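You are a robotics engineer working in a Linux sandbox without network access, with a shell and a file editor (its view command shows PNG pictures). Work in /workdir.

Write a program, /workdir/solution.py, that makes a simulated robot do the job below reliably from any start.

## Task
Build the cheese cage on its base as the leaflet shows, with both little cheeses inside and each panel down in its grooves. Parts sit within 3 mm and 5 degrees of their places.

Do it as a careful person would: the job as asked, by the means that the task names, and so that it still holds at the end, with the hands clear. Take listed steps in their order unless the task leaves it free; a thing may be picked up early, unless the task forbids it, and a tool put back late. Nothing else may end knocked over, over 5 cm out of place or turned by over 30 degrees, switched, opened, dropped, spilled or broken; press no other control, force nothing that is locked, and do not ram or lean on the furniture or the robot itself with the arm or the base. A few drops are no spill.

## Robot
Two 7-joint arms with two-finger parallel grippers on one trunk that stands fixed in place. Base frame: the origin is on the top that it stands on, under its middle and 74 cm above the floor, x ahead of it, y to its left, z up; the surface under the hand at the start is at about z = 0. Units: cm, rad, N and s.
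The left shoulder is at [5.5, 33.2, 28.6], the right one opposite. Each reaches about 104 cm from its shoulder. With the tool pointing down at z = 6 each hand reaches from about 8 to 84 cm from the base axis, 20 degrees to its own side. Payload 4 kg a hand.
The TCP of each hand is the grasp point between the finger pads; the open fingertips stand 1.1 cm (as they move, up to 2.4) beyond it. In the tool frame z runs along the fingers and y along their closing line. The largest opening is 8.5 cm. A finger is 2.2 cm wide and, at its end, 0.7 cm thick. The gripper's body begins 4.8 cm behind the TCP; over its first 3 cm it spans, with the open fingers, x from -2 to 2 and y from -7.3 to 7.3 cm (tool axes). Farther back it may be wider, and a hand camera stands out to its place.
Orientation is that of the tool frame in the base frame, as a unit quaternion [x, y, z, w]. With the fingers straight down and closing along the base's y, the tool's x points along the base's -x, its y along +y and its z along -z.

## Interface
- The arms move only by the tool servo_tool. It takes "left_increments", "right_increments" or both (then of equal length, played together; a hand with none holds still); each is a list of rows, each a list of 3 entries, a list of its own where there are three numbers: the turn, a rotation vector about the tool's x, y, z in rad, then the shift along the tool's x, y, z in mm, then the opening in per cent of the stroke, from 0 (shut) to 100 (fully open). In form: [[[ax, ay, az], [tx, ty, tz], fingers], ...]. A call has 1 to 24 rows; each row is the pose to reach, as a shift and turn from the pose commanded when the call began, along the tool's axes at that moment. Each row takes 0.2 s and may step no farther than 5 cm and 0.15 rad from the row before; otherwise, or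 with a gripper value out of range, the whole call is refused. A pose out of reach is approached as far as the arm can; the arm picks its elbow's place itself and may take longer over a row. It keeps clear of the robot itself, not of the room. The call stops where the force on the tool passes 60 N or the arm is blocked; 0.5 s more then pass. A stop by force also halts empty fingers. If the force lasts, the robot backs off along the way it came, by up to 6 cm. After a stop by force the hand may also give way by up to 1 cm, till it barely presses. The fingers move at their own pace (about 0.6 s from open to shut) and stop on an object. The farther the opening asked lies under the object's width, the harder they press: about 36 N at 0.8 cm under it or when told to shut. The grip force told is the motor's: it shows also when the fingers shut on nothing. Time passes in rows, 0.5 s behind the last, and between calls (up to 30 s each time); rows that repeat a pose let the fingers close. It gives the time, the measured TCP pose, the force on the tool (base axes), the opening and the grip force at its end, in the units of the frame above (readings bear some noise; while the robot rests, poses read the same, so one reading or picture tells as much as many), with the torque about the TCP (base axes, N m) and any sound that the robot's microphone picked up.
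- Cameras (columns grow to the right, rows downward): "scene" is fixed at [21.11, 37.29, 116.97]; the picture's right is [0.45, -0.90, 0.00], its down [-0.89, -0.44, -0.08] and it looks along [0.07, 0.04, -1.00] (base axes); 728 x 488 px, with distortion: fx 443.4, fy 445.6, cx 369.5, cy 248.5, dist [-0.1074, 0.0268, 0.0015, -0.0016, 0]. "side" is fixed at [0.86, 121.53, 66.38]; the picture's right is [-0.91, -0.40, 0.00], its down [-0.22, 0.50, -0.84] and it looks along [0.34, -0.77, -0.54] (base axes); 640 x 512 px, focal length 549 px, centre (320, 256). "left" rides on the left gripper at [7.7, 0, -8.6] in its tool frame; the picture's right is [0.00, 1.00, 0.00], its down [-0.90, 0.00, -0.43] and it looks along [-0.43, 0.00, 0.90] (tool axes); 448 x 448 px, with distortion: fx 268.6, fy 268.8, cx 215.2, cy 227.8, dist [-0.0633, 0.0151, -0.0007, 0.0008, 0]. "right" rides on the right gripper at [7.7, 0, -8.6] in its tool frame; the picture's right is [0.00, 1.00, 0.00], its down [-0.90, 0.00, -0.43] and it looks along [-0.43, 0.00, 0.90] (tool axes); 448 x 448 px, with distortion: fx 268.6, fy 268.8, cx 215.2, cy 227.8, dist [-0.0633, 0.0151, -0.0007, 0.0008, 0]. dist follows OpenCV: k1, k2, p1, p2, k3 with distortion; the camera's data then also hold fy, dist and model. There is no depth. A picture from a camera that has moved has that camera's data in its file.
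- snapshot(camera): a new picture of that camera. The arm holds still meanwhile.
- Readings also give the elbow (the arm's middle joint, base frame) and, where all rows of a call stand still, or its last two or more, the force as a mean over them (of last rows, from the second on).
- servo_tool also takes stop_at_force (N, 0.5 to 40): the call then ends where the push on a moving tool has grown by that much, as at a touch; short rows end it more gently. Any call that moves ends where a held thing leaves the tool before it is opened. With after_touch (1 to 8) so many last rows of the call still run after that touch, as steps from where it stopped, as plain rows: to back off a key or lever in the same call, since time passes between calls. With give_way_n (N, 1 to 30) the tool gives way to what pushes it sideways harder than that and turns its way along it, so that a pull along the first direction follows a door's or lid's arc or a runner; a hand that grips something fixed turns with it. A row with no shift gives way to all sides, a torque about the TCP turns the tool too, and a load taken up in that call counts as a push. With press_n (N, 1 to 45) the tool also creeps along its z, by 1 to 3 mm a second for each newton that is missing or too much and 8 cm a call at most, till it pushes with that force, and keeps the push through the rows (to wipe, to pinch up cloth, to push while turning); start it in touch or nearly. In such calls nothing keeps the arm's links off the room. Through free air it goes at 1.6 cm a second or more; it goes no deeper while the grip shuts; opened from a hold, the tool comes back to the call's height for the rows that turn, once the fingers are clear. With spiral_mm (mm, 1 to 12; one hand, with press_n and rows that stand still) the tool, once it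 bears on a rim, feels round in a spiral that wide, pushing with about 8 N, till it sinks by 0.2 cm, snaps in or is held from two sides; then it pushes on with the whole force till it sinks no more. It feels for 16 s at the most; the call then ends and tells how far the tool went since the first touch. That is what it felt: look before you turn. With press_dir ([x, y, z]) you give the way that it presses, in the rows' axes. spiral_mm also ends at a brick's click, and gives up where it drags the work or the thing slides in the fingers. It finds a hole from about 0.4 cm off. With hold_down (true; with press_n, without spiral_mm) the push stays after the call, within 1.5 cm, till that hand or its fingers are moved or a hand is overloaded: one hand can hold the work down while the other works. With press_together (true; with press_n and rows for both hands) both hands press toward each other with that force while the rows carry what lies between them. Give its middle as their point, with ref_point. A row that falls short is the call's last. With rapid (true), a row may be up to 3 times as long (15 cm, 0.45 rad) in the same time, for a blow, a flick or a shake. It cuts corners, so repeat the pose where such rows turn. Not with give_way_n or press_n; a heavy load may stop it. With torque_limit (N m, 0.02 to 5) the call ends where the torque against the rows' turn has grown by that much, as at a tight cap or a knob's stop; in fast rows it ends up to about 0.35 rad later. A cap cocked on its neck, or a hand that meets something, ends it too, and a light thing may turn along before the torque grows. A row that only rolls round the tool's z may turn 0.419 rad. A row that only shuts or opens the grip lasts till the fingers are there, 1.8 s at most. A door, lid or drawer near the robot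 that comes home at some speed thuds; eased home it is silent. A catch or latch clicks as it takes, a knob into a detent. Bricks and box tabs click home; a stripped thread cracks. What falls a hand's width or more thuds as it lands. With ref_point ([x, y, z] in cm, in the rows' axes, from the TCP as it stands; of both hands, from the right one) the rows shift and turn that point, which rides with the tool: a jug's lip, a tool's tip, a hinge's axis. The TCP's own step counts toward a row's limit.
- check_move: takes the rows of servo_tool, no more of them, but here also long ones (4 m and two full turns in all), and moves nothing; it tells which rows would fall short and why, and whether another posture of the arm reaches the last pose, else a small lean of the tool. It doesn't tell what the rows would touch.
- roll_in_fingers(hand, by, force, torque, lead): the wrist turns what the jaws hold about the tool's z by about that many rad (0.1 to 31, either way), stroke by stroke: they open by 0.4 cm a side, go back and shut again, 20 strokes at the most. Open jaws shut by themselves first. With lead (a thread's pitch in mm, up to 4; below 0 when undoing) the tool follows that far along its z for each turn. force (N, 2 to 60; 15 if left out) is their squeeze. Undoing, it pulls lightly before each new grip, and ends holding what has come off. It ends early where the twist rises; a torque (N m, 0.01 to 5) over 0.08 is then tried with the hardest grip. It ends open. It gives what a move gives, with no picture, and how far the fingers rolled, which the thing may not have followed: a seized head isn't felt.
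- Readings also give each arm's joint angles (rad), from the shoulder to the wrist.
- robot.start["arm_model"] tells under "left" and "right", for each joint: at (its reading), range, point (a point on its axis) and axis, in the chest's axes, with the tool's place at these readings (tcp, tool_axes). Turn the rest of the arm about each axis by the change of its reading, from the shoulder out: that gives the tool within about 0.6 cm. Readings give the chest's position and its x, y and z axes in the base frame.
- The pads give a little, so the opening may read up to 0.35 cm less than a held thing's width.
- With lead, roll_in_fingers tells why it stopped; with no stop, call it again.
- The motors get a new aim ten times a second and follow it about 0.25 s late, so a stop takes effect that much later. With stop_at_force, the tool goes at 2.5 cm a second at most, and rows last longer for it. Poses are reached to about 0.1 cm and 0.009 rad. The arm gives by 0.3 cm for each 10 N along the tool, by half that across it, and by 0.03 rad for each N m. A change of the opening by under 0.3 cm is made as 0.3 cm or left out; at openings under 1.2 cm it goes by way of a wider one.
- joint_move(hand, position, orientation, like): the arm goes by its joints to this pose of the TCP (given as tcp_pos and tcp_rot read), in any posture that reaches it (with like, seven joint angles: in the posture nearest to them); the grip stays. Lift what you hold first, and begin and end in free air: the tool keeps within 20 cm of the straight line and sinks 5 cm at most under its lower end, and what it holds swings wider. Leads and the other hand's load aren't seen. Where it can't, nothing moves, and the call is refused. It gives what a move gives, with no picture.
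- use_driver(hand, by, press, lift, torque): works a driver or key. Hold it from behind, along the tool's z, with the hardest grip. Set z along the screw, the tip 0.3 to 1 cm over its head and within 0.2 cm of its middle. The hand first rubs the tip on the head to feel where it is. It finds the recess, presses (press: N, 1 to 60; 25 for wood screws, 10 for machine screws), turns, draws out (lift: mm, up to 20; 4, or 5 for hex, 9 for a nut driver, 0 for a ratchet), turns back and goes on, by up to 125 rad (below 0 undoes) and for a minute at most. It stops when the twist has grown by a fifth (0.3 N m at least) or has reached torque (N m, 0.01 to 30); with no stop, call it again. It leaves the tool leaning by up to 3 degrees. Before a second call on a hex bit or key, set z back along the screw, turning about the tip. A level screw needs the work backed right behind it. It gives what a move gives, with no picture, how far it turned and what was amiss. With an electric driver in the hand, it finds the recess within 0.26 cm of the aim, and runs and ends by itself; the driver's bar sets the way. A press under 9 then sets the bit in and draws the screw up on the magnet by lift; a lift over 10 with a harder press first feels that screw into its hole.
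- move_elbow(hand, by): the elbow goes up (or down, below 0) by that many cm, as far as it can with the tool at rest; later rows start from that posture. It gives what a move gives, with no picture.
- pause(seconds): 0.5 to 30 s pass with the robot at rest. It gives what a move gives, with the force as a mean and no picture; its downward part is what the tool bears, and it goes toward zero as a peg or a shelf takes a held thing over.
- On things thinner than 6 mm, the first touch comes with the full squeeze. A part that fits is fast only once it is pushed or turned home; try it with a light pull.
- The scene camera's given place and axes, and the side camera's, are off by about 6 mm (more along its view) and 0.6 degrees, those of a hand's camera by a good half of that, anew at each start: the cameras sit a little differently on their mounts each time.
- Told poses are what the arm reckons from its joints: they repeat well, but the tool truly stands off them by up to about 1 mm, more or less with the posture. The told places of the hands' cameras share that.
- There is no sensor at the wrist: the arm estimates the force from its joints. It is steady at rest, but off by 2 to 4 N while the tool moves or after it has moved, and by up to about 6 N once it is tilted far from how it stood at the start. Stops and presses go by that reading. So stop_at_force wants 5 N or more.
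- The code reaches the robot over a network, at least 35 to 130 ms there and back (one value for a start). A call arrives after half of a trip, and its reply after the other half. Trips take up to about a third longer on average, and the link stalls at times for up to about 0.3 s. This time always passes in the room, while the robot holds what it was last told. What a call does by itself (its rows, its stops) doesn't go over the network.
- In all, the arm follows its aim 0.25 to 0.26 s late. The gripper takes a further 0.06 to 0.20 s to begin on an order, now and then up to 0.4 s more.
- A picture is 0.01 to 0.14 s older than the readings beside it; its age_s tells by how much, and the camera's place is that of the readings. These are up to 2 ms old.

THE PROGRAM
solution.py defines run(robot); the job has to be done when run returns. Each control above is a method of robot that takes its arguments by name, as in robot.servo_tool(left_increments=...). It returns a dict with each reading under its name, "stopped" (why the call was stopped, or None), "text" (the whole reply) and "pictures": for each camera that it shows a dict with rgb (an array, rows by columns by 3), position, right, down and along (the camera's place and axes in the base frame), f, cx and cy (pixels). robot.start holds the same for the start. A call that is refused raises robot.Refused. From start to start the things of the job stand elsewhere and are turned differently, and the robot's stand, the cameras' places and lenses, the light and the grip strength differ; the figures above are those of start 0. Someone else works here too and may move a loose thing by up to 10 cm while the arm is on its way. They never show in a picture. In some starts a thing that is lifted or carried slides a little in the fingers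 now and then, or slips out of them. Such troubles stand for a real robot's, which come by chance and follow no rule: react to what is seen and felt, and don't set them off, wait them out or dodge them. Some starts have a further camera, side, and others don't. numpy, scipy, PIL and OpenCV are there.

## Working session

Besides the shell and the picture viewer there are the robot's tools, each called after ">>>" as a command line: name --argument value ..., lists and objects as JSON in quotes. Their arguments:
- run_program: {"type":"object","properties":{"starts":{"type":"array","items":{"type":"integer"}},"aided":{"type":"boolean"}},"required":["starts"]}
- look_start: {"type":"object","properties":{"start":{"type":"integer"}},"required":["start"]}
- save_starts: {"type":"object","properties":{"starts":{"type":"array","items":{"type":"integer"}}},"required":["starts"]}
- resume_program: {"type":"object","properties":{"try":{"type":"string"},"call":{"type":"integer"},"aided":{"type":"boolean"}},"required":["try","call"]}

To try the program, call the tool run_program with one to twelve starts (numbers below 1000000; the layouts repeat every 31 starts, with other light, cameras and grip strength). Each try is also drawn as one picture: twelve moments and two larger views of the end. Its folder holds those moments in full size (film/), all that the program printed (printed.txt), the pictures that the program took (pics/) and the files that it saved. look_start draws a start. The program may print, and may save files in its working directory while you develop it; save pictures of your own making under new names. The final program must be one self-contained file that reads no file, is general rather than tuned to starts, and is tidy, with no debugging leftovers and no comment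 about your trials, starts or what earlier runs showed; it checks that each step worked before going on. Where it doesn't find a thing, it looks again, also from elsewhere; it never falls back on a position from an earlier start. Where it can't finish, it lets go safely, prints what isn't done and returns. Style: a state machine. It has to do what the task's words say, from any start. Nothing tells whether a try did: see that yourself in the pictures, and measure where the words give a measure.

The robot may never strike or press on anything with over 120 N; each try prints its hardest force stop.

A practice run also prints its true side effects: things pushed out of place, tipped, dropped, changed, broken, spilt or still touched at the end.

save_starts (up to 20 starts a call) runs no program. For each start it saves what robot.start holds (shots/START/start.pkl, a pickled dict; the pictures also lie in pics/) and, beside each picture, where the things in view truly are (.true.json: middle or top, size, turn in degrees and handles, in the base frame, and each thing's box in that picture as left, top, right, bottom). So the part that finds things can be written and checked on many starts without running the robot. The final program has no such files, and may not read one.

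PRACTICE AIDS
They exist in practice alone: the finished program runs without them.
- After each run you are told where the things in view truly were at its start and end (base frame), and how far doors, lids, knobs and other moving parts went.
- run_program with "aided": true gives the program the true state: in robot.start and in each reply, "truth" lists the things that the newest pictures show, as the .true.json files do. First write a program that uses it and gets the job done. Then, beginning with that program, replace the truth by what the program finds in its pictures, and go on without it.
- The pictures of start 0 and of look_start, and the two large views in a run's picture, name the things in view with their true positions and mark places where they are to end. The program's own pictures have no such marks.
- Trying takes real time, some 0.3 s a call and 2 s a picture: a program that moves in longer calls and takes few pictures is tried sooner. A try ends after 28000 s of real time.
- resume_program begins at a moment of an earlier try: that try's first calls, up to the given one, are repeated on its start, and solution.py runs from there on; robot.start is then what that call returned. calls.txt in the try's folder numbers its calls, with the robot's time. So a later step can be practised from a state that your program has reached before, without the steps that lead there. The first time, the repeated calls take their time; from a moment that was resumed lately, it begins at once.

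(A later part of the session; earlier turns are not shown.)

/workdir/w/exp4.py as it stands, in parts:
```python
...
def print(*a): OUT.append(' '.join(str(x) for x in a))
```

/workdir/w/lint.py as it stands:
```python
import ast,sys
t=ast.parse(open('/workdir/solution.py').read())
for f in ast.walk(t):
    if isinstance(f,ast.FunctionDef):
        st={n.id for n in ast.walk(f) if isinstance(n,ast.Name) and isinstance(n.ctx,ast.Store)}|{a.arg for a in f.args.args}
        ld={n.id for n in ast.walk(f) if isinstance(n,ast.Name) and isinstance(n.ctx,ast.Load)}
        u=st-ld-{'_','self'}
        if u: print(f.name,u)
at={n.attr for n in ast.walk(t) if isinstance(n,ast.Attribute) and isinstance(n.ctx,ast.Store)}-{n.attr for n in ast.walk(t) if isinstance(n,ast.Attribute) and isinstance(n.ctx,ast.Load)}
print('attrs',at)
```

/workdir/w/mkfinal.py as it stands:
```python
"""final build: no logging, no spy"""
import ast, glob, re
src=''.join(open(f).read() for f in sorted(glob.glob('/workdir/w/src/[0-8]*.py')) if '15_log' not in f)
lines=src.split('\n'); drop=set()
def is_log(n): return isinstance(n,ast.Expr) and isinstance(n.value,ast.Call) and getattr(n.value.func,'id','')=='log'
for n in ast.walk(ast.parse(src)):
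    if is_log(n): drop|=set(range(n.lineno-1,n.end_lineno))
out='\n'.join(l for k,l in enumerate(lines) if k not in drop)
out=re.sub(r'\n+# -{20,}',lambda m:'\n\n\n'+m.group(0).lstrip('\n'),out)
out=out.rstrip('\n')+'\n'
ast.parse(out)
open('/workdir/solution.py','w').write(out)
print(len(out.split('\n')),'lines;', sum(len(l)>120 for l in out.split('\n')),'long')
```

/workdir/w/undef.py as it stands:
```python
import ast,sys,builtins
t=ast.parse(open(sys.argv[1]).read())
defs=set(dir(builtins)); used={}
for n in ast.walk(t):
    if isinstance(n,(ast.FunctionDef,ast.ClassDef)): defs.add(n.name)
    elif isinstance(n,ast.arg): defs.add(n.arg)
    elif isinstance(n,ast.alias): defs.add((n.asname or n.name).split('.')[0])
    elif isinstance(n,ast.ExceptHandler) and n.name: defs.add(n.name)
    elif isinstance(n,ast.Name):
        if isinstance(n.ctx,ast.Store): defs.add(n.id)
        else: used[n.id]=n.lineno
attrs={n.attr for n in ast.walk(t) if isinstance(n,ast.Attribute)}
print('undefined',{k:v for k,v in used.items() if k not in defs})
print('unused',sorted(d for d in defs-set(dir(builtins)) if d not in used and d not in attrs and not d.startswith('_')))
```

```bash
cd /workdir/w; cut -c1-160 ../runs/067_start369/log.txt | head -50; for s in 364 365 366 367 368 373 374 375; do echo "== $s"; awk '/DROPPED roof/{p=1} p && /lies|near hunt|knob|gauged|plan |missed|slid/' ../runs/066_start$s/log.txt | cut -c1-110 | xargs -d'\n' echo | cut -c1-700; done
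```

```text
[survey] roof call 488
[recover] roof call 488
DROPPED roof
[survey] roof call 491
  still base 0.27 0.09
  still post holder 0.99 0.10
  still panel holder 0.99 0.14
  find roof  False
  hunt [2.19 2.18 2.18] [22.17 64.65 12.84]
[choose] roof call 523
[inspect] roof call 523
  viewpoint 2.09
   ?? call 525 cage roof [22.9, 65.0, 14.9] -21.0 7 err [0.73 0.35 2.06] 
  viewpoint 2.25
  viewpoint 2.45
  best (0.19 634) (0.18 634) (0.14 597) (0.13 598)
  best (0.95 578) (0.95 578) (0.95 578) (0.95 578) (0.95 578) (0.95 578)
  near hunt 0.31 0.95
  knob [0.  2.3]
  lies [22.87 65.02 14.91] -21 t7
[choose] roof call 529
  plan left roof [22.87 65.02 14.91] -21 t7 cost -0.44 lean 0.00  
[gauge] roof call 529
  viewpoint 5.04
  gauged (0.88 492)
  best (0.69 72)
  seated draining block (0.69 72) 0.22
  best (1.00 3)
  seated cheese (1.00 3) 0.00
  best (0.88 16)
  seated cheese (0.88 16) 0.01
  best (0.86 57) (0.80 46) (0.65 82) (0.57 71)
  seated post (0.86 57) 0.02
  best (0.00 0) (0.00 0) (0.00 0) (0.00 0)
  seated post (0.00 0) 0.00
  best (0.88 59) (0.77 60) (0.66 67) (0.55 68)
  seated post (0.88 59) 0.08
  best (0.91 109) (0.92 69) (0.81 69) (0.84 51)
  seated post (0.91 109) 2.57
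[inspect] roof call 531
  viewpoint 2.46
  viewpoint 4.12
  viewpoint 3.64
  best (0.90 303) (0.68 387) (0.68 355) (0.58 296) (0.53 439) (0.48 362)
  near hunt 1.02
  lies [26.16 54.43  6.77] 78 t0
  off [-0.03 -0.07  0.03  0.   -0.   -0.01] [ 0.06 -0.05  0.03]
[choose] roof call 539
  plan left roof [22.87 65.02 14.91] -21 t7 cost -0.38 lean 0.00  
[gauge] roof call 539
== 364
  near hunt 0.25 0.91   knob [2.53 0.  ]   lies [25.09 12.18  2.58] 17 t0   plan right roof [25.09 12.18  2.58] 17 t0 cost -0.37 lean 0.00     gauged (0.88 892)   plan right roof [25.09 12.18  2.58] 17 t0 cost -0.36 lean 0.00     held 2.60 [-0.1 -0.1 -0.  -0. ] slid 0.16   held 2.60 [-0.1  -0.11 -0.   -0.  ] slid 0.02   gauged (0.95 193)
== 365
  near hunt 0.22 0.83   knob [2.03 0.  ]   lies [59.26 57.88  2.68] -89 t0   plan left roof [59.26 57.88  2.68] -89 t0 cost -0.37 lean 0.00     gauged (0.86 892)   plan left roof [59.26 57.88  2.68] -89 t0 cost -0.35 lean 0.00     held 2.58 [-0.04 -0.02  0.    0.  ] slid 0.12   held 2.58 [-0.04 -0.01 -0.   -0.  ] slid 0.07   gauged (0.93 194)
== 366
  near hunt 0.16 0.90   knob [2.61 0.  ]   lies [23.34 11.34  2.73] 16 t0   plan right roof [23.34 11.34  2.73] 16 t0 cost -0.36 lean 0.00     gauged (0.86 897)   plan right roof [23.34 11.34  2.73] 16 t0 cost -0.36 lean 0.00     held 2.56 [ 0.03  0.02 -0.    0.01] slid 0.15   held 2.56 [ 0.03  0.03 -0.    0.01] slid 0.04   gauged (0.88 345)
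== 367
  near hunt 0.52 0.91   knob [0.   2.76]   lies [39.15 51.14  7.66] 171 t58   plan left roof [39.15 51.14  7.66] 171 t58 cost -0.16 lean 0.15     gauged (0.85 882)   near hunt 1.04   lies [41.   39.16  7.47] 97 t0   plan left roof [39.15 51.14  7.66] 171 t58 cost -0.19 lean 0.15     gauged (0.87 875)   plan left roof [39.15 51.14  7.66] 171 t58 cost -0.16 lean 0.15     held 2.56 [-0.1  -0.19 -0.    0.  ] slid 0.33   held 2.56 [-0.12 -0.2  -0.    0.  ] slid 0.05   gauged (0.92 343)
== 368
  near hunt 0.82   knob [0.   1.76]   lies [51.7  50.5   2.76] 173 t0   plan left roof [51.7  50.5   2.76] 173 t0 cost -0.20 lean 0.30     gauged (0.88 904)   plan left roof [51.7  50.5   2.76] 173 t0 cost -0.16 lean 0.30     held 2.59 [-0.05  0.15  0.    0.  ] slid 0.22   held 2.59 [-0.02  0.14 -0.    0.  ] slid 0.06   gauged (0.77 398)
== 373
  near hunt 0.15 0.88   knob [2.24 0.  ]   lies [22.22 13.7   2.55] -4 t0   plan right roof [22.22 13.7   2.55] -4 t0 cost -0.38 lean 0.00     gauged (0.84 896)   plan right roof [22.22 13.7   2.55] -4 t0 cost -0.35 lean 0.00     held 2.60 [-0.06 -0.15  0.    0.  ] slid 0.18   held 2.60 [-0.07 -0.16  0.01  0.  ] slid 0.05   gauged (0.98 346)
== 374
  near hunt 0.36 0.82   knob [0.   2.72]   lies [32.4  -0.94  7.93] 73 t58   plan left roof [32.4  -0.94  7.93] 73 t58 cost 0.18 lean 0.45     gauged (0.87 894)   plan left roof [32.4  -0.94  7.93] 73 t58 cost 0.21 lean 0.45     held 2.60 [-0.15 -0.1   0.01 -0.  ] slid 0.21   held 2.60 [-0.12 -0.12  0.01 -0.  ] slid 0.06   gauged (0.78 444)
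== 375
  near hunt 0.91   knob [2.04 0.  ]   lies [40.43 59.29  2.67] 82 t0   plan left roof [40.43 59.29  2.67] 82 t0 cost -0.33 lean 0.15     gauged (0.90 899)   plan left roof [40.43 59.29  2.67] 82 t0 cost -0.33 lean 0.15     held 2.56 [ 0.3  -0.41 -0.09 -0.  ] slid 1.41   held 2.56 [ 0.3  -0.36 -0.09 -0.  ] slid 0.06   missed at 0.31   held 2.56 [ 0.02  0.01 -0.09 -0.02] slid 0.62   held 2.56 [ 0.03  0.   -0.09 -0.02] slid 0.02   gauged (0.89 343)
```

```bash
cd /workdir/w; python3 mkfinal.py; python3 lint.py; python3 undef.py ../solution.py; cp ../solution.py final_v9.py; rm -rf src_v9; cp -r src src_v9; diff final_v8.py final_v9.py; rm -f ../runs/066_start36[4568]/out.pkl ../runs/066_start37[35]/out.pkl
nohup bash -c 'for i in $(seq 1 400); do free -m | awk "/Mem/{print \$3}"; sleep 5; done' > mem.txt 2>/dev/null &
```

```text
2268 lines; 0 long
edges_from {'eye'}
attrs set()
undefined {}
unused []
224c224
< ROOF_RIM, KNOB_TOP = 1.0, 5.3
---
> ROOF_RIM, SKIRT, KNOB_TOP = 1.0, 1.45, 5.3
277c277
<     skirt, ridge = box(9.7, 7.7, 0, 1.45), 2.9
---
>     skirt, ridge = box(9.7, 7.7, 0, SKIRT), 2.9
1115a1116,1125
> def side_with_knob(views, roof, things):
>     """The roof's edges look alike either way up: turns it so that its knob is where the views show wood."""
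>     poses, merits = roof.local @ shift(SKIRT / 2 * Z) @ turn(X, HALVES) @ shift(-SKIRT / 2 * Z), np.zeros(2)
>     for (k, roof.local), view in itertools.product(enumerate(poses), views):
>         knob = move(roof.pose, ROOF.solids[1].middle[None])
>         knob += 2 * unit(view.eye - knob)
>         merits[k] += view.shows(knob, things) @ pick(view.like("wood") - view.like("green"), view.project(knob))
>     roof.local = poses[merits.argmax()]
> 
> 
1134a1145,1146
>     if shape is ROOF:
>         side_with_knob(views, part, things)
1915c1927,1930
<         """Finds what is lost, checks that the rest is still in its place, and notes the clutter."""
---
>         """Finds what is lost, checks that the rest is still in its place, and notes the clutter.
> 
>         A fallen part may hide the base, which is then left to be checked from near by.
>         """
1925c1940
<                 if share < 0.55:
---
>                 if share < 0.55 and not (thing is self.base and self.fallen):
1927c1942
<                 elif length(thing.local[:3, 3] - was[:3, 3]) < 1:
---
>                 elif share < 0.55 or length(thing.local[:3, 3] - was[:3, 3]) < 1:
2222a2238,2239
>             if self.plan.part in self.fallen:
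>                 self.inspected.pop(self.plan.part, None)
```

>>> run_program --starts '[376,377,378,379,380,381,382,383,384,385,386,387]'

```text
start 376: the program ran to its end; ended at 700 s after 415 calls; force stops 0; side effects: none; picture: runs/068_start376/film.png
truly, at the start (base frame, cm): cheese cage base middle [43.4, -2.9, 1.6], turned 109.0 degrees; grooved post middle [11.2, -14.1, 6.6], turned -27.0 degrees; grooved post middle [16.5, -16.8, 6.6], turned -27.0 degrees; grooved post middle [21.9, -19.6, 6.6], turned -27.0 degrees; grooved post middle [27.2, -22.4, 6.6], turned -27.0 degrees; draining block middle [16.3, -4.9, 0.9], turned -4.0 degrees; little cheese middle [83.0, -14.1, 1.5], turned -171.0 degrees; little cheese middle [83.3, 4.7, 1.1], turned 0.0 degrees; long gauze panel middle [72.6, -5.2, 5.6], turned 91.0 degrees; long gauze panel middle [68.2, -5.3, 5.6], turned 91.0 degrees; short gauze panel middle [63.8, -5.4, 5.6], turned 91.0 degrees; short gauze panel middle [59.4, -5.5, 5.6], turned 91.0 degrees; cage roof middle [15.1, 14.8, 2.7], turned 9.0 degrees; leaflet middle [58.4, 24.1, 13.3], turned 8.0 degrees; panel holder middle [66.0, -5.4, 1.1], turned 91.0 degrees; post holder middle [19.2, -18.2, 1.2], turned -27.0 degrees
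truly, at the end (base frame, cm): cheese cage base middle [43.4, -2.9, 1.6], turned 109.0 degrees; grooved post middle [46.2, 5.9, 6.8], turned -161.0 degrees; grooved post middle [51.0, -8.3, 6.8], turned 109.0 degrees; grooved post middle [40.6, -11.8, 6.8], turned 19.0 degrees; grooved post middle [35.8, 2.4, 6.8], turned -71.0 degrees; draining block middle [43.4, -2.9, 3.5], turned -71.0 degrees; little cheese middle [42.5, -0.2, 4.9], turned -86.0 degrees; little cheese middle [44.4, -5.6, 4.9], turned -56.0 degrees; long gauze panel middle [48.6, -1.2, 7.6], turned 109.0 degrees; long gauze panel middle [38.2, -4.7, 7.6], turned 109.0 degrees; short gauze panel middle [45.8, -10.0, 7.6], turned 18.0 degrees; short gauze panel middle [41.1, 4.2, 7.6], turned -161.0 degrees; cage roof middle [43.6, -3.0, 14.2], turned -71.0 degrees; leaflet middle [15.0, 58.1, 13.3], turned 180.0 degrees
The cheese cage is built.

start 377: the program ran to its end; ended at 727 s after 401 calls; force stops 0; side effects: none; picture: runs/068_start377/film.png
truly, at the start (base frame, cm): cheese cage base middle [34.9, 1.2, 1.6], turned -180.0 degrees; grooved post middle [16.2, -13.6, 6.6], turned -30.0 degrees; grooved post middle [21.4, -16.6, 6.6], turned -30.0 degrees; grooved post middle [26.6, -19.6, 6.6], turned -30.0 degrees; grooved post middle [31.8, -22.6, 6.6], turned -30.0 degrees; draining block middle [44.0, -19.0, 0.9], turned -177.0 degrees; little cheese middle [70.2, -0.4, 1.1], turned 92.0 degrees; little cheese middle [93.2, 0.0, 1.5], turned -60.0 degrees; long gauze panel middle [69.2, -23.5, 5.6], turned 60.0 degrees; long gauze panel middle [65.4, -21.3, 5.6], turned 60.0 degrees; short gauze panel middle [61.5, -19.1, 5.6], turned 60.0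 degrees; short gauze panel middle [57.7, -16.9, 5.6], turned 60.0 degrees; cage roof middle [11.2, 17.6, 2.7], turned -4.0 degrees; leaflet middle [54.7, 22.9, 13.3], turned -2.0 degrees; panel holder middle [63.4, -20.2, 1.1], turned 60.0 degrees; post holder middle [24.0, -18.1, 1.2], turned -30.0 degrees
truly, at the end (base frame, cm): cheese cage base middle [34.9, 1.2, 1.6], turned -180.0 degrees; grooved post middle [42.3, 6.8, 6.8], turned -179.0 degrees; grooved post middle [27.4, 6.6, 6.8], turned -90.0 degrees; grooved post middle [42.4, -4.2, 6.8], turned 90.0 degrees; grooved post middle [27.4, -4.3, 6.8], turned 1.0 degrees; draining block middle [34.9, 1.2, 3.5], turned -180.0 degrees; little cheese middle [37.8, 1.2, 4.9], turned 77.0 degrees; little cheese middle [32.1, 1.2, 4.9], turned -117.0 degrees; long gauze panel middle [34.9, 6.7, 7.6], turned -180.0 degrees; long gauze panel middle [35.0, -4.2, 7.6], turned -180.0 degrees; short gauze panel middle [27.3, 1.1, 7.6], turned 90.0 degrees; short gauze panel middle [42.4, 1.2, 7.6], turned 90.0 degrees; cage roof middle [34.9, 1.2, 14.2], turned 0.0 degrees; leaflet middle [15.0, 58.1, 13.3], turned 180.0 degrees
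The cheese cage is built.

start 378: the program ran to its end; ended at 752 s after 417 calls; force stops 0; side effects: none; picture: runs/068_start378/film.png
truly, at the start (base frame, cm): cheese cage base middle [29.6, 30.1, 1.6], turned -171.0 degrees; grooved post middle [24.4, 61.7, 6.6], turned -90.0 degrees; grooved post middle [24.4, 55.7, 6.6], turned -90.0 degrees; grooved post middle [24.4, 49.7, 6.6], turned -90.0 degrees; grooved post middle [24.3, 43.7, 6.6], turned -90.0 degrees; draining block middle [34.1, 59.7, 0.9], turned -86.0 degrees; little cheese middle [13.4, 9.2, 1.1], turned -44.0 degrees; little cheese middle [26.5, -17.5, 1.5], turned 24.0 degrees; long gauze panel middle [28.4, 2.4, 5.6], turned 0.0 degrees; long gauze panel middle [28.4, 6.8, 5.6], turned 0.0 degrees; short gauze panel middle [28.5, 11.2, 5.6], turned 0.0 degrees; short gauze panel middle [28.5, 15.6, 5.6], turned 0.0 degrees; cage roof middle [55.9, 56.6, 2.7], turned -77.0 degrees; panel holder middle [28.5, 9.0, 1.1], turned 0.0 degrees; small beech board middle [29.0, -8.4, 0.4], turned -75.0 degrees; post holder middle [24.4, 52.7, 1.2], turned -90.0 degrees
truly, at the end (base frame, cm): cheese cage base middle [29.6, 30.1, 1.6], turned -171.0 degrees; grooved post middle [23.0, 23.6, 6.8], turned 9.0 degrees; grooved post middle [36.1, 36.7, 6.8], turned -171.0 degrees; grooved post middle [37.8, 25.9, 6.8], turned 99.0 degrees; grooved post middle [21.3, 34.4, 6.8], turned -81.0 degrees; draining block middle [29.6, 30.1, 3.5], turned 9.0 degrees; little cheese middle [32.4, 30.6, 4.9], turned 40.0 degrees; little cheese middle [26.8, 29.7, 4.9], turned -14.0 degrees; long gauze panel middle [28.7, 35.5, 7.6], turned -171.0 degrees; long gauze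 panel middle [30.3, 24.8, 7.6], turned 9.0 degrees; short gauze panel middle [37.0, 31.3, 7.6], turned 99.0 degrees; short gauze panel middle [22.2, 29.0, 7.6], turned 99.0 degrees; cage roof middle [29.6, 30.2, 14.2], turned -171.0 degrees
approach: the left hand can't reach there
The cheese cage is built.

start 379: the program ran to its end; ended at 721 s after 426 calls; force stops 0; side effects: none; picture: runs/068_start379/film.png
truly, at the start (base frame, cm): cheese cage base middle [41.5, 4.0, 1.6], turned -23.0 degrees; grooved post middle [16.0, -13.6, 6.6], turned 3.0 degrees; grooved post middle [22.0, -13.3, 6.6], turned 3.0 degrees; grooved post middle [28.0, -13.0, 6.6], turned 3.0 degrees; grooved post middle [34.0, -12.7, 6.6], turned 3.0 degrees; draining block middle [14.6, -2.0, 0.9], turned -161.0 degrees; little cheese middle [70.4, -25.7, 1.1], turned 69.0 degrees; little cheese middle [92.4, -0.2, 1.6], turned 52.0 degrees; long gauze panel middle [73.6, -4.1, 5.6], turned 88.0 degrees; long gauze panel middle [69.2, -3.9, 5.6], turned 88.0 degrees; short gauze panel middle [64.8, -3.8, 5.6], turned 88.0 degrees; short gauze panel middle [60.4, -3.6, 5.6], turned 88.0 degrees; cage roof middle [15.6, 15.9, 2.7], turned 24.0 degrees; leaflet middle [58.0, 27.3, 13.3], turned 1.0 degrees; panel holder middle [67.0, -3.9, 1.1], turned 88.0 degrees; post holder middle [25.0, -13.1, 1.2], turned 3.0 degrees
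truly, at the end (base frame, cm): cheese cage base middle [41.5, 4.0, 1.6], turned -23.0 degrees; grooved post middle [50.5, 6.1, 6.8], turned 157.0 degrees; grooved post middle [46.2, -3.9, 6.8], turned 67.0 degrees; grooved post middle [36.8, 12.0, 6.8], turned -113.0 degrees; grooved post middle [32.5, 1.9, 6.8], turned -24.0 degrees; draining block middle [41.5, 4.0, 3.5], turned 157.0 degrees; little cheese middle [44.1, 2.9, 4.9], turned 122.0 degrees; little cheese middle [38.8, 5.1, 4.9], turned 76.0 degrees; long gauze panel middle [43.6, 9.0, 7.6], turned 157.0 degrees; long gauze panel middle [39.3, -1.0, 7.6], turned 157.0 degrees; short gauze panel middle [34.7, 7.0, 7.6], turned 67.0 degrees; short gauze panel middle [48.3, 1.2, 7.6], turned 67.0 degrees; cage roof middle [41.5, 4.0, 14.2], turned -23.0 degrees; leaflet middle [15.0, 58.1, 13.3], turned 180.0 degrees
The cheese cage is built.

start 380: the program ran to its end; ended at 694 s after 417 calls; force stops 0; side effects: none; picture: runs/068_start380/film.png
truly, at the start (base frame, cm): cheese cage base middle [30.3, 45.1, 1.6], turned -85.0 degrees; grooved post middle [3.8, 76.3, 6.6], turned -69.0 degrees; grooved post middle [6.0, 70.7, 6.6], turned -69.0 degrees; grooved post middle [8.2, 65.1, 6.6], turned -69.0 degrees; grooved post middle [10.4, 59.5, 6.6], turned -69.0 degrees; draining block middle [29.2, 73.9, 0.9], turned -85.0 degrees; little cheese middle [38.1, 28.5, 1.1], turned 16.0 degrees; little cheese middle [24.6, -4.6, 1.1], turned 137.0 degrees; long gauze panel middle [24.0, 16.8, 5.6], turned -3.0 degrees; long gauze panel middle [24.2, 21.2, 5.6], turned -3.0 degrees; short gauze panel middle [24.5, 25.6, 5.6], turned -3.0 degrees; short gauze panel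 middle [24.7, 29.9, 5.6], turned -3.0 degrees; cage roof middle [53.7, 71.2, 2.7], turned -156.0 degrees; oak stave middle [26.3, -14.3, 5.2], turned -90.0 degrees; small beech board middle [19.0, 6.0, 0.4], turned -90.0 degrees; oak stave middle [21.5, -14.3, 5.2], turned -90.0 degrees
truly, at the end (base frame, cm): cheese cage base middle [30.3, 45.1, 1.6], turned -85.0 degrees; grooved post middle [35.1, 53.0, 6.8], turned -174.0 degrees; grooved post middle [25.5, 37.1, 6.8], turned 5.0 degrees; grooved post middle [36.4, 38.1, 6.8], turned 95.0 degrees; grooved post middle [24.2, 52.0, 6.8], turned -85.0 degrees; draining block middle [30.3, 45.1, 3.5], turned -85.0 degrees; little cheese middle [30.0, 47.9, 4.9], turned -39.0 degrees; little cheese middle [30.5, 42.3, 4.9], turned 157.0 degrees; long gauze panel middle [24.9, 44.6, 7.6], turned 95.0 degrees; long gauze panel middle [35.7, 45.5, 7.6], turned 95.0 degrees; short gauze panel middle [30.9, 37.7, 7.6], turned 5.0 degrees; short gauze panel middle [29.6, 52.5, 7.6], turned 5.0 degrees; cage roof middle [30.3, 45.1, 14.2], turned -84.0 degrees; post holder middle [7.1, 67.9, 1.2], turned -69.0 degrees
The cheese cage is built.

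start 381: the program ran to its end; ended at 741 s after 459 calls; force stops 0; side effects: none; picture: runs/068_start381/film.png
truly, at the start (base frame, cm): cheese cage base middle [27.2, 46.3, 1.6], turned -87.0 degrees; grooved post middle [12.0, 72.2, 6.6], turned -93.0 degrees; grooved post middle [11.7, 66.2, 6.6], turned -93.0 degrees; grooved post middle [11.4, 60.2, 6.6], turned -93.0 degrees; grooved post middle [11.1, 54.2, 6.6], turned -93.0 degrees; draining block middle [26.8, 68.4, 0.9], turned 71.0 degrees; little cheese middle [39.2, 13.1, 1.1], turned -169.0 degrees; little cheese middle [29.1, 5.5, 1.1], turned 129.0 degrees; long gauze panel middle [21.8, 17.3, 5.6], turned -1.0 degrees; long gauze panel middle [21.8, 21.7, 5.6], turned -1.0 degrees; short gauze panel middle [21.9, 26.1, 5.6], turned -1.0 degrees; short gauze panel middle [21.9, 30.5, 5.6], turned -1.0 degrees; cage roof middle [55.0, 77.1, 2.7], turned -79.0 degrees; oak stave middle [26.3, -14.3, 5.2], turned -90.0 degrees; post holder middle [11.6, 63.2, 1.2], turned -93.0 degrees; oak stave middle [21.5, -14.3, 5.2], turned -90.0 degrees
truly, at the end (base frame, cm): cheese cage base middle [27.2, 46.3, 1.6], turned -87.0 degrees; grooved post middle [22.2, 38.5, 6.8], turned 3.0 degrees; grooved post middle [32.3, 54.0, 6.8], turned -177.0 degrees; grooved post middle [33.1, 39.0, 6.8], turned 93.0 degrees; grooved post middle [21.4, 53.4, 6.8], turned -87.0 degrees; draining block middle [27.2, 46.3, 3.5], turned 93.0 degrees; little cheese middle [27.1, 49.2, 4.9], turned -31.0 degrees; little cheese middle [27.4, 43.5, 4.9], turned -165.0 degrees; long gauze panel middle [32.6, 46.5, 7.6], turned 93.0 degrees; long gauze panel middle [21.8, 45.9, 7.6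], turned 93.0 degrees; short gauze panel middle [26.8, 53.7, 7.6], turned 3.0 degrees; short gauze panel middle [27.6, 38.7, 7.6], turned 3.0 degrees; cage roof middle [27.3, 46.3, 14.2], turned -87.0 degrees; post holder middle [11.6, 63.2, 1.2], turned -93.0 degrees
The cheese cage is built.

start 382: the program ran to its end; ended at 730 s after 412 calls; force stops 0; side effects: none; picture: runs/068_start382/film.png
truly, at the start (base frame, cm): cheese cage base middle [44.0, -5.1, 1.6], turned -5.0 degrees; grooved post middle [11.1, -16.9, 6.6], turned -1.0 degrees; grooved post middle [17.1, -17.0, 6.6], turned -1.0 degrees; grooved post middle [23.1, -17.1, 6.6], turned -1.0 degrees; grooved post middle [29.1, -17.1, 6.6], turned -1.0 degrees; draining block middle [17.0, -5.0, 0.9], turned 10.0 degrees; little cheese middle [91.4, -18.9, 1.6], turned -8.0 degrees; little cheese middle [61.8, -29.9, 1.1], turned 16.0 degrees; long gauze panel middle [72.6, 2.1, 5.6], turned 97.0 degrees; long gauze panel middle [68.2, 1.6, 5.6], turned 97.0 degrees; short gauze panel middle [63.8, 1.0, 5.6], turned 97.0 degrees; short gauze panel middle [59.4, 0.5, 5.6], turned 97.0 degrees; cage roof middle [17.2, 14.3, 2.7], turned 7.0 degrees; leaflet middle [58.3, 28.8, 13.3], turned 11.0 degrees; panel holder middle [66.0, 1.3, 1.1], turned 97.0 degrees; post holder middle [20.1, -17.0, 1.2], turned -1.0 degrees
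truly, at the end (base frame, cm): cheese cage base middle [44.0, -5.1, 1.6], turned -5.0 degrees; grooved post middle [52.0, -0.4, 6.8], turned 174.0 degrees; grooved post middle [51.0, -11.2, 6.8], turned 85.0 degrees; grooved post middle [37.1, 1.0, 6.8], turned -95.0 degrees; grooved post middle [36.1, -9.9, 6.8], turned -6.0 degrees; draining block middle [44.0, -5.1, 3.5], turned -5.0 degrees; little cheese middle [41.2, -4.9, 4.9], turned -104.0 degrees; little cheese middle [46.9, -5.4, 4.9], turned 25.0 degrees; long gauze panel middle [43.5, -10.5, 7.6], turned 175.0 degrees; long gauze panel middle [44.5, 0.4, 7.6], turned -5.0 degrees; short gauze panel middle [36.6, -4.4, 7.6], turned 85.0 degrees; short gauze panel middle [51.4, -5.8, 7.6], turned 85.0 degrees; cage roof middle [44.0, -5.3, 14.2], turned -5.0 degrees; leaflet middle [15.0, 58.1, 13.3], turned 180.0 degrees
The cheese cage is built.

start 383: the program ran to its end; ended at 736 s after 483 calls; force stops 0; side effects: none; picture: runs/068_start383/film.png
truly, at the start (base frame, cm): cheese cage base middle [43.8, -19.6, 1.6], turned 66.0 degrees; grooved post middle [10.2, -11.9, 6.6], turned 3.0 degrees; grooved post middle [16.2, -11.7, 6.6], turned 3.0 degrees; grooved post middle [22.2, -11.4, 6.6], turned 3.0 degrees; grooved post middle [28.2, -11.1, 6.6], turned 3.0 degrees; draining block middle [40.4, 1.0, 0.9], turned -35.0 degrees; little cheese middle [89.1, -0.9, 1.1], turned -12.0 degrees; little cheese middle [66.1, -14.5, 1.1], turned -9.0 degrees; long gauze panel middle [67.7, 5.0, 5.6], turned 98.0 degrees; long gauze panel middle [63.3, 4.4, 5.6], turned 98.0 degrees; short gauze panel middle [58.9, 3.9, 5.6], turned 98.0 degrees; short gauze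 panel middle [54.6, 3.3, 5.6], turned 98.0 degrees; cage roof middle [15.9, 15.3, 2.7], turned -77.0 degrees; leaflet middle [49.8, 25.3, 13.3], turned 0.0 degrees; panel holder middle [61.1, 4.2, 1.1], turned 98.0 degrees; post holder middle [19.2, -11.5, 1.2], turned 3.0 degrees
truly, at the end (base frame, cm): cheese cage base middle [43.8, -19.6, 1.6], turned 66.0 degrees; grooved post middle [51.8, -15.0, 6.8], turned 156.0 degrees; grooved post middle [35.8, -24.2, 6.8], turned -25.0 degrees; grooved post middle [45.8, -28.7, 6.8], turned 66.0 degrees; grooved post middle [41.9, -10.5, 6.8], turned -114.0 degrees; draining block middle [43.8, -19.6, 3.5], turned -114.0 degrees; little cheese middle [42.6, -22.3, 4.9], turned 24.0 degrees; little cheese middle [44.9, -16.9, 4.9], turned 42.0 degrees; long gauze panel middle [48.8, -21.8, 7.6], turned 66.0 degrees; long gauze panel middle [38.9, -17.4, 7.6], turned 66.0 degrees; short gauze panel middle [40.9, -26.5, 7.6], turned -24.0 degrees; short gauze panel middle [46.9, -12.8, 7.6], turned 156.0 degrees; cage roof middle [43.8, -19.5, 14.2], turned 66.0 degrees; leaflet middle [15.0, 58.1, 13.3], turned 180.0 degrees
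The cheese cage is built.

start 384: the program ran to its end; ended at 864 s after 497 calls; force stops 0; side effects: none; picture: runs/068_start384/film.png
truly, at the start (base frame, cm): cheese cage base middle [29.0, 55.0, 1.6], turned 5.0 degrees; grooved post middle [0.5, 71.5, 6.6], turned -73.0 degrees; grooved post middle [2.3, 65.8, 6.6], turned -73.0 degrees; grooved post middle [4.1, 60.0, 6.6], turned -73.0 degrees; grooved post middle [5.8, 54.3, 6.6], turned -73.0 degrees; draining block middle [25.7, 84.5, 0.9], turned 164.0 degrees; little cheese middle [15.1, 4.9, 1.1], turned 101.0 degrees; little cheese middle [28.4, 9.3, 1.9], turned 95.0 degrees; long gauze panel middle [21.8, 26.2, 5.6], turned -24.0 degrees; long gauze panel middle [23.6, 30.2, 5.6], turned -24.0 degrees; short gauze panel middle [25.4, 34.2, 5.6], turned -24.0 degrees; short gauze panel middle [27.1, 38.2, 5.6], turned -24.0 degrees; cage roof middle [45.9, 78.6, 2.7], turned -9.0 degrees; leaflet middle [56.1, 44.1, 13.3], turned -87.0 degrees; small beech board middle [25.0, 10.4, 0.4], turned -91.0 degrees; oak stave middle [21.3, -9.3, 5.2], turned -90.0 degrees
truly, at the end (base frame, cm): cheese cage base middle [29.0, 55.0, 1.6], turned 5.0 degrees; grooved post middle [36.0, 61.1, 6.8], turned -175.0 degrees; grooved post middle [22.1, 48.9, 6.8], turned 5.0 degrees; grooved post middle [21.1, 59.8, 6.8], turned -85.0 degrees; grooved post middle [36.9, 50.2, 6.8], turned 95.0 degrees; draining block middle [29.1, 55.1, 3.5], turned -175.0 degrees; little cheese middle [31.8, 55.4, 4.9], turned 88.0 degrees; little cheese middle [26.3, 54.8, 4.9], turned 100.0 degrees; long gauze panel middle [28.6, 60.5, 7.6], turned 5.0 degrees; long gauze panel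 middle [29.5, 49.6, 7.6], turned 5.0 degrees; short gauze panel middle [36.5, 55.6, 7.6], turned 95.0 degrees; short gauze panel middle [21.6, 54.3, 7.6], turned 95.0 degrees; cage roof middle [29.1, 55.1, 14.2], turned 4.0 degrees; post holder middle [3.2, 62.9, 1.2], turned -73.0 degrees
lift: the draining block has left the fingers
The cheese cage is built.

start 385: the program ran to its end; ended at 733 s after 430 calls; force stops 0; side effects: none; picture: runs/068_start385/film.png
truly, at the start (base frame, cm): cheese cage base middle [36.2, 41.3, 1.6], turned -97.0 degrees; grooved post middle [14.6, 75.9, 6.6], turned -71.0 degrees; grooved post middle [16.5, 70.2, 6.6], turned -71.0 degrees; grooved post middle [18.5, 64.5, 6.6], turned -71.0 degrees; grooved post middle [20.5, 58.8, 6.6], turned -71.0 degrees; draining block middle [17.2, 42.7, 0.9], turned -47.0 degrees; little cheese middle [39.8, 3.6, 1.1], turned -76.0 degrees; little cheese middle [39.9, 21.3, 1.1], turned 21.0 degrees; long gauze panel middle [25.1, 12.5, 5.6], turned 5.0 degrees; long gauze panel middle [24.7, 16.9, 5.6], turned 5.0 degrees; short gauze panel middle [24.3, 21.3, 5.6], turned 5.0 degrees; short gauze panel middle [23.9, 25.7, 5.6], turned 5.0 degrees; cage roof middle [48.4, 72.4, 2.7], turned -35.0 degrees; small beech board middle [24.0, 1.0, 0.4], turned -90.0 degrees; panel holder middle [24.5, 19.1, 1.1], turned 5.0 degrees; oak stave middle [31.3, -19.3, 5.2], turned -90.0 degrees
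truly, at the end (base frame, cm): cheese cage base middle [36.2, 41.3, 1.6], turned -97.0 degrees; grooved post middle [42.5, 48.0, 6.8], turned 172.0 degrees; grooved post middle [29.8, 34.5, 6.8], turned -7.0 degrees; grooved post middle [31.6, 49.4, 6.8], turned -97.0 degrees; grooved post middle [40.7, 33.1, 6.8], turned 83.0 degrees; draining block middle [36.2, 41.3, 3.5], turned -97.0 degrees; little cheese middle [36.5, 44.3, 4.9], turned -83.0 degrees; little cheese middle [35.8, 38.3, 4.9], turned 44.0 degrees; long gauze panel middle [41.5, 40.6, 7.6], turned 83.0 degrees; long gauze panel middle [30.7, 42.0, 7.6], turned 83.0 degrees; short gauze panel middle [35.3, 33.8, 7.6], turned -7.0 degrees; short gauze panel middle [37.1, 48.7, 7.6], turned -7.0 degrees; cage roof middle [36.2, 41.3, 14.2], turned -97.0 degrees
The cheese cage is built.

start 386: the program ran to its end; ended at 705 s after 411 calls; force stops 0; side effects: none; picture: runs/068_start386/film.png
truly, at the start (base frame, cm): cheese cage base middle [45.3, 2.0, 1.6], turned -100.0 degrees; grooved post middle [9.0, -16.8, 6.6], turned 1.0 degrees; grooved post middle [15.0, -16.7, 6.6], turned 1.0 degrees; grooved post middle [21.0, -16.7, 6.6], turned 1.0 degrees; grooved post middle [27.0, -16.6, 6.6], turned 1.0 degrees; draining block middle [21.0, -5.3, 0.9], turned -20.0 degrees; little cheese middle [82.4, -23.9, 1.1], turned -97.0 degrees; little cheese middle [66.0, 10.6, 1.1], turned 95.0 degrees; long gauze panel middle [71.8, -5.7, 5.6], turned 89.0 degrees; long gauze panel middle [67.4, -5.6, 5.6], turned 89.0 degrees; short gauze panel middle [63.0, -5.5, 5.6], turned 89.0 degrees; short gauze panel middle [58.6, -5.4, 5.6], turned 89.0 degrees;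 cage roof middle [19.3, 13.2, 2.7], turned 20.0 degrees; leaflet middle [53.9, 27.0, 13.3], turned 0.0 degrees; panel holder middle [65.2, -5.5, 1.1], turned 89.0 degrees; post holder middle [18.0, -16.7, 1.2], turned 1.0 degrees
truly, at the end (base frame, cm): cheese cage base middle [45.3, 2.0, 1.6], turned -100.0 degrees; grooved post middle [52.0, 8.4, 6.8], turned 170.0 degrees; grooved post middle [49.4, -6.3, 6.8], turned 80.0 degrees; grooved post middle [41.2, 10.3, 6.8], turned -100.0 degrees; grooved post middle [38.6, -4.4, 6.8], turned -10.0 degrees; draining block middle [45.4, 2.0, 3.5], turned 80.0 degrees; little cheese middle [45.8, 4.8, 4.9], turned -32.0 degrees; little cheese middle [44.9, -0.7, 4.9], turned 85.0 degrees; long gauze panel middle [40.0, 2.9, 7.6], turned 80.0 degrees; long gauze panel middle [50.7, 1.1, 7.6], turned 80.0 degrees; short gauze panel middle [44.0, -5.3, 7.6], turned 170.0 degrees; short gauze panel middle [46.6, 9.4, 7.6], turned 170.0 degrees; cage roof middle [45.4, 2.0, 14.2], turned -100.0 degrees; leaflet middle [15.0, 58.1, 13.3], turned 180.0 degrees
The cheese cage is built.

start 387: the program ran to its end; ended at 812 s after 445 calls; force stops 0; side effects: none; picture: runs/068_start387/film.png
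truly, at the start (base frame, cm): cheese cage base middle [37.8, 32.2, 1.6], turned -12.0 degrees; grooved post middle [22.4, 67.3, 6.6], turned -97.0 degrees; grooved post middle [21.7, 61.3, 6.6], turned -97.0 degrees; grooved post middle [21.0, 55.3, 6.6], turned -97.0 degrees; grooved post middle [20.3, 49.4, 6.6], turned -97.0 degrees; draining block middle [32.3, 64.7, 0.9], turned -74.0 degrees; little cheese middle [12.1, 8.8, 1.1], turned 86.0 degrees; little cheese middle [41.5, -21.2, 1.1], turned 25.0 degrees; long gauze panel middle [29.3, 3.1, 5.6], turned -12.0 degrees; long gauze panel middle [30.2, 7.4, 5.6], turned -12.0 degrees; short gauze panel middle [31.1, 11.7, 5.6], turned -12.0 degrees; short gauze panel middle [32.0, 16.0, 5.6], turned -12.0 degrees; cage roof middle [55.5, 57.2, 2.7], turned 158.0 degrees; panel holder middle [30.7, 9.6, 1.1], turned -12.0 degrees; post holder middle [21.4, 58.3, 1.2], turned -97.0 degrees; small beech board middle [24.0, -9.0, 0.4], turned -90.0 degrees
truly, at the end (base frame, cm): cheese cage base middle [37.8, 32.2, 1.6], turned -12.0 degrees; grooved post middle [29.3, 28.4, 6.8], turned -12.0 degrees; grooved post middle [46.2, 36.1, 6.8], turned 168.0 degrees; grooved post middle [43.9, 25.3, 6.8], turned 78.0 degrees; grooved post middle [31.6, 39.1, 6.8], turned -101.0 degrees; draining block middle [37.8, 32.2, 3.5], turned -12.0 degrees; little cheese middle [35.0, 32.8, 4.9], turned 134.0 degrees; little cheese middle [40.6, 31.7, 4.9], turned 32.0 degrees; long gauze panel middle [38.9, 37.6, 7.6], turned -12.0 degrees; short gauze panel middle [45.1, 30.7, 7.6], turned -102.0 degrees; short gauze panel middle [30.5, 33.8, 7.6], turned 78.0 degrees; cage roof middle [37.8, 32.3, 14.2], turned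 168.0 degrees
The cheese cage is built.
```

```bash
cd /workdir/w; sort -n mem.txt | tail -2; head -30 ends.py | cut -c1-200; cat inside.py; ls ../runs/068_start387/film
```

```text
3018
3028
import sys,glob,cv2,numpy as np
run=sys.argv[1]; ims=[]
for d in sorted(glob.glob(f'/workdir/runs/{run}_start*')):
    ps=sorted(glob.glob(d+'/pics/*.png'))
    ps=[p for p in ps if 'scene' not in p and 'side' not in p]
    # the picture taken after the last panel went in, and the last one
    idx=[i for i,p in enumerate(ps)]
    im=cv2.imread(ps[int(sys.argv[2])]); cv2.putText(im,d[-3:]+' '+ps[int(sys.argv[2])].split('/')[-1],(5,25),0,0.7,(0,255,255),2); ims.append(im)
cols=4; rows=(len(ims)+cols-1)//cols
o=np.zeros((rows*448,cols*448,3),np.uint8)
for k,i in enumerate(ims): o[k//cols*448:k//cols*448+448,k%cols*448:k%cols*448+448]=i
cv2.imwrite('/workdir/w/a.png',o)
"""the last picture that looks down into the cage before the roof goes on"""
from dev import *
run=sys.argv[1]; ims=[]
for a in sys.argv[2:]:
    s,x,y=a.split(','); c=np.array([float(x),float(y),5.]); best=[]
    fs=sorted(glob.glob(f'../runs/{run}_start{s}/pics/*.json'))
    for f in fs[-22:-5]:
        if 'scene' in f or 'side' in f: continue
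        j=json.load(open(f)); r=c-j['position']; z=r@j['along']
        u,v=j['cx']+j['f']*(r@j['right'])/z,j['cy']+j['f']*(r@j['down'])/z
        if z>0 and 100<u<350 and 90<v<300: best.append((-r[2]/np.linalg.norm(r),f,u,v))
    best.sort(reverse=True)
    for _,f,u,v in best[:2]:
        im=cv2.getRectSubPix(cv2.imread(f[:-4]+'png')[...,::-1].copy(),(230,230),(u,v)); im=cv2.resize(im,(345,345),interpolation=cv2.INTER_CUBIC); cv2.putText(im,s+' '+os.path.basename(f)[:3]+'/'+os.path.basename(fs[-1])[:3],(4,20),0,.6,(255,255,0),2); ims.append(im)
mont(ims[::2]+ims[1::2],len(sys.argv)-2,'a.png')
00_0s.png
01_33s.png
02_57s.png
03_106s.png
04_136s.png
05_195s.png
06_246s.png
07_345s.png
08_429s.png
09_609s.png
10_717s.png
11_812s.png
```

View /workdir/runs/068_start387/film.png

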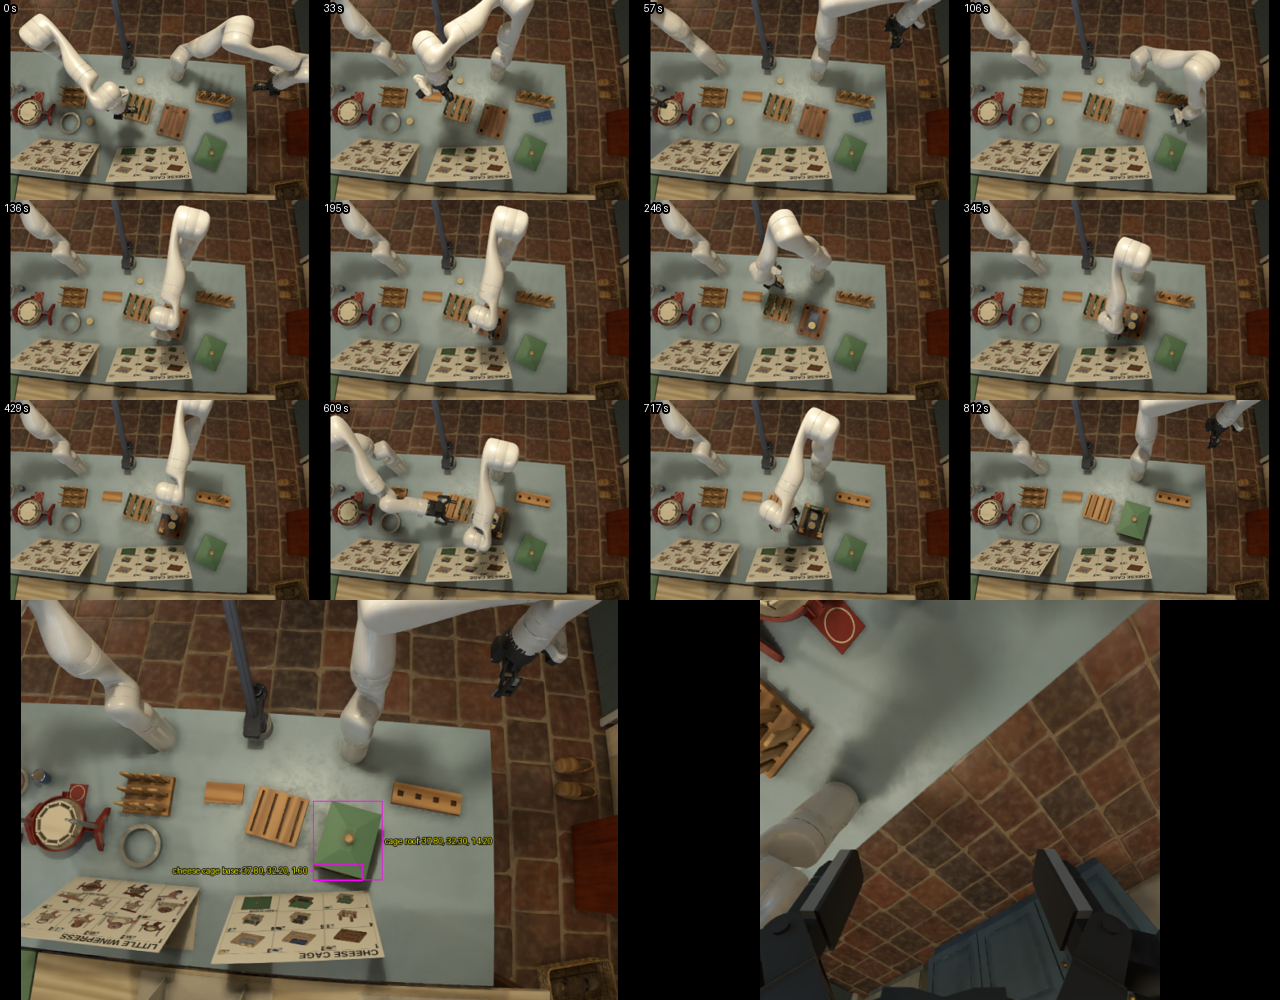

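```bash
cd /workdir/w; cat > off.py <<'E'
"""offsets of the true end poses from the places; rows: start; base x y yaw; posts; block; cheeses; panels; roof (x y yaw each)"""
import sys,numpy as np
P={'p':[(a*7.43,b*5.43) for a in(1,-1) for b in(1,-1)],'b':[(0,0)],'c':[(2.85,0),(-2.85,0)],'l':[(0,5.43),(0,-5.43)],'s':[(7.43,0),(-7.43,0)],'r':[(0,0)]}
for line in sys.stdin:
    if not line.strip(): continue
    s,base,*parts=line.split(';'); x,y,a=map(float,base.split()); c,n=np.cos(np.radians(a)),np.sin(np.radians(a)); w=[]
    for p in parts:
        k,*v=p.split(); u,v,t=map(float,v); q=np.array([c*(u-x)+n*(v-y),-n*(u-x)+c*(v-y)])
        d=np.linalg.norm(np.array(P[k])-q,axis=1).min(); e=0 if k=='c' else abs((t-a+45)%90-45); w.append((d,e,k))
    print(s,len(w),'parts; worst %.2f cm (%s), %d deg'%(max(w)[0],max(w)[2],max(e for _,e,_ in w)))
E
python3 off.py <<'E'
376;43.4 -2.9 109;p 46.2 5.9 -161;p 51 -8.3 109;p 40.6 -11.8 19;p 35.8 2.4 -71;b 43.4 -2.9 -71;c 42.5 -.2 0;c 44.4 -5.6 0;l 48.6 -1.2 109;l 38.2 -4.7 109;s 45.8 -10 18;s 41.1 4.2 -161;r 43.6 -3 -71
377;34.9 1.2 -180;p 42.3 6.8 -179;p 27.4 6.6 -90;p 42.4 -4.2 90;p 27.4 -4.3 1;b 34.9 1.2 -180;c 37.8 1.2 0;c 32.1 1.2 0;l 34.9 6.7 -180;l 35 -4.2 -180;s 27.3 1.1 90;s 42.4 1.2 90;r 34.9 1.2 0
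378;29.6 30.1 -171;p 23 23.6 9;p 36.1 36.7 -171;p 37.8 25.9 99;p 21.3 34.4 -81;b 29.6 30.1 9;c 32.4 30.6 0;c 26.8 29.7 0;l 28.7 35.5 -171;l 30.3 24.8 9;s 37 31.3 99;s 22.2 29 99;r 29.6 30.2 -171
379;41.5 4 -23;p 50.5 6.1 157;p 46.2 -3.9 67;p 36.8 12 -113;p 32.5 1.9 -24;b 41.5 4 157;c 44.1 2.9 0;c 38.8 5.1 0;l 43.6 9 157;l 39.3 -1 157;s 34.7 7 67;s 48.3 1.2 67;r 41.5 4 -23
380;30.3 45.1 -85;p 35.1 53 -174;p 25.5 37.1 5;p 36.4 38.1 95;p 24.2 52 -85;b 30.3 45.1 -85;c 30 47.9 0;c 30.5 42.3 0;l 24.9 44.6 95;l 35.7 45.5 95;s 30.9 37.7 5;s 29.6 52.5 5;r 30.3 45.1 -84
381;27.2 46.3 -87;p 22.2 38.5 3;p 32.3 54 -177;p 33.1 39 93;p 21.4 53.4 -87;b 27.2 46.3 93;c 27.1 49.2 0;c 27.4 43.5 0;l 32.6 46.5 93;l 21.8 45.9 93;s 26.8 53.7 3;s 27.6 38.7 3;r 27.3 46.3 -87
382;44 -5.1 -5;p 52 -.4 174;p 51 -11.2 85;p 37.1 1 -95;p 36.1 -9.9 -6;b 44 -5.1 -5;c 41.2 -4.9 0;c 46.9 -5.4 0;l 43.5 -10.5 175;l 44.5 .4 -5;s 36.6 -4.4 85;s 51.4 -5.8 85;r 44 -5.3 -5
383;43.8 -19.6 66;p 51.8 -15 156;p 35.8 -24.2 -25;p 45.8 -28.7 66;p 41.9 -10.5 -114;b 43.8 -19.6 -114;c 42.6 -22.3 0;c 44.9 -16.9 0;l 48.8 -21.8 66;l 38.9 -17.4 66;s 40.9 -26.5 -24;s 46.9 -12.8 156;r 43.8 -19.5 66
384;29 55 5;p 36 61.1 -175;p 22.1 48.9 5;p 21.1 59.8 -85;p 36.9 50.2 95;b 29.1 55.1 -175;c 31.8 55.4 0;c 26.3 54.8 0;l 28.6 60.5 5;l 29.5 49.6 5;s 36.5 55.6 95;s 21.6 54.3 95;r 29.1 55.1 4
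385;36.2 41.3 -97;p 42.5 48 172;p 29.8 34.5 -7;p 31.6 49.4 -97;p 40.7 33.1 83;b 36.2 41.3 -97;c 36.5 44.3 0;c 35.8 38.3 0;l 41.5 40.6 83;l 30.7 42 83;s 35.3 33.8 -7;s 37.1 48.7 -7;r 36.2 41.3 -97
386;45.3 2 -100;p 52 8.4 170;p 49.4 -6.3 80;p 41.2 10.3 -100;p 38.6 -4.4 -10;b 45.4 2 80;c 45.8 4.8 0;c 44.9 -.7 0;l 40 2.9 80;l 50.7 1.1 80;s 44 -5.3 170;s 46.6 9.4 170;r 45.4 2 -100
387;37.8 32.2 -12;p 29.3 28.4 -12;p 46.2 36.1 168;p 43.9 25.3 78;p 31.6 39.1 -101;b 37.8 32.2 -12;c 35 32.8 0;c 40.6 31.7 0;l 38.9 37.6 -12;s 45.1 30.7 -102;s 30.5 33.8 78;r 37.8 32.3 168
E
python3 inside.py 068 387,37.8,32.2; cp a.png b.png; python3 inside.py 063 353,29,55 356,37.8,32.2 359,25.7,32.6; python3 -c "
import cv2,numpy as np
cv2.imwrite('a.png',np.hstack([cv2.imread('b.png'),cv2.imread('a.png')]))"
```

```text
376 12 parts; worst 0.22 cm (r), 1 deg
377 12 parts; worst 0.20 cm (s), 1 deg
378 12 parts; worst 0.16 cm (l), 0 deg
379 12 parts; worst 0.11 cm (s), 1 deg
380 12 parts; worst 0.13 cm (p), 1 deg
381 12 parts; worst 0.19 cm (p), 0 deg
382 12 parts; worst 0.20 cm (r), 1 deg
383 12 parts; worst 0.17 cm (s), 1 deg
384 12 parts; worst 0.16 cm (c), 1 deg
385 12 parts; worst 0.18 cm (c), 1 deg
386 12 parts; worst 0.14 cm (c), 0 deg
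387 11 parts; worst 0.13 cm (p), 1 deg
```

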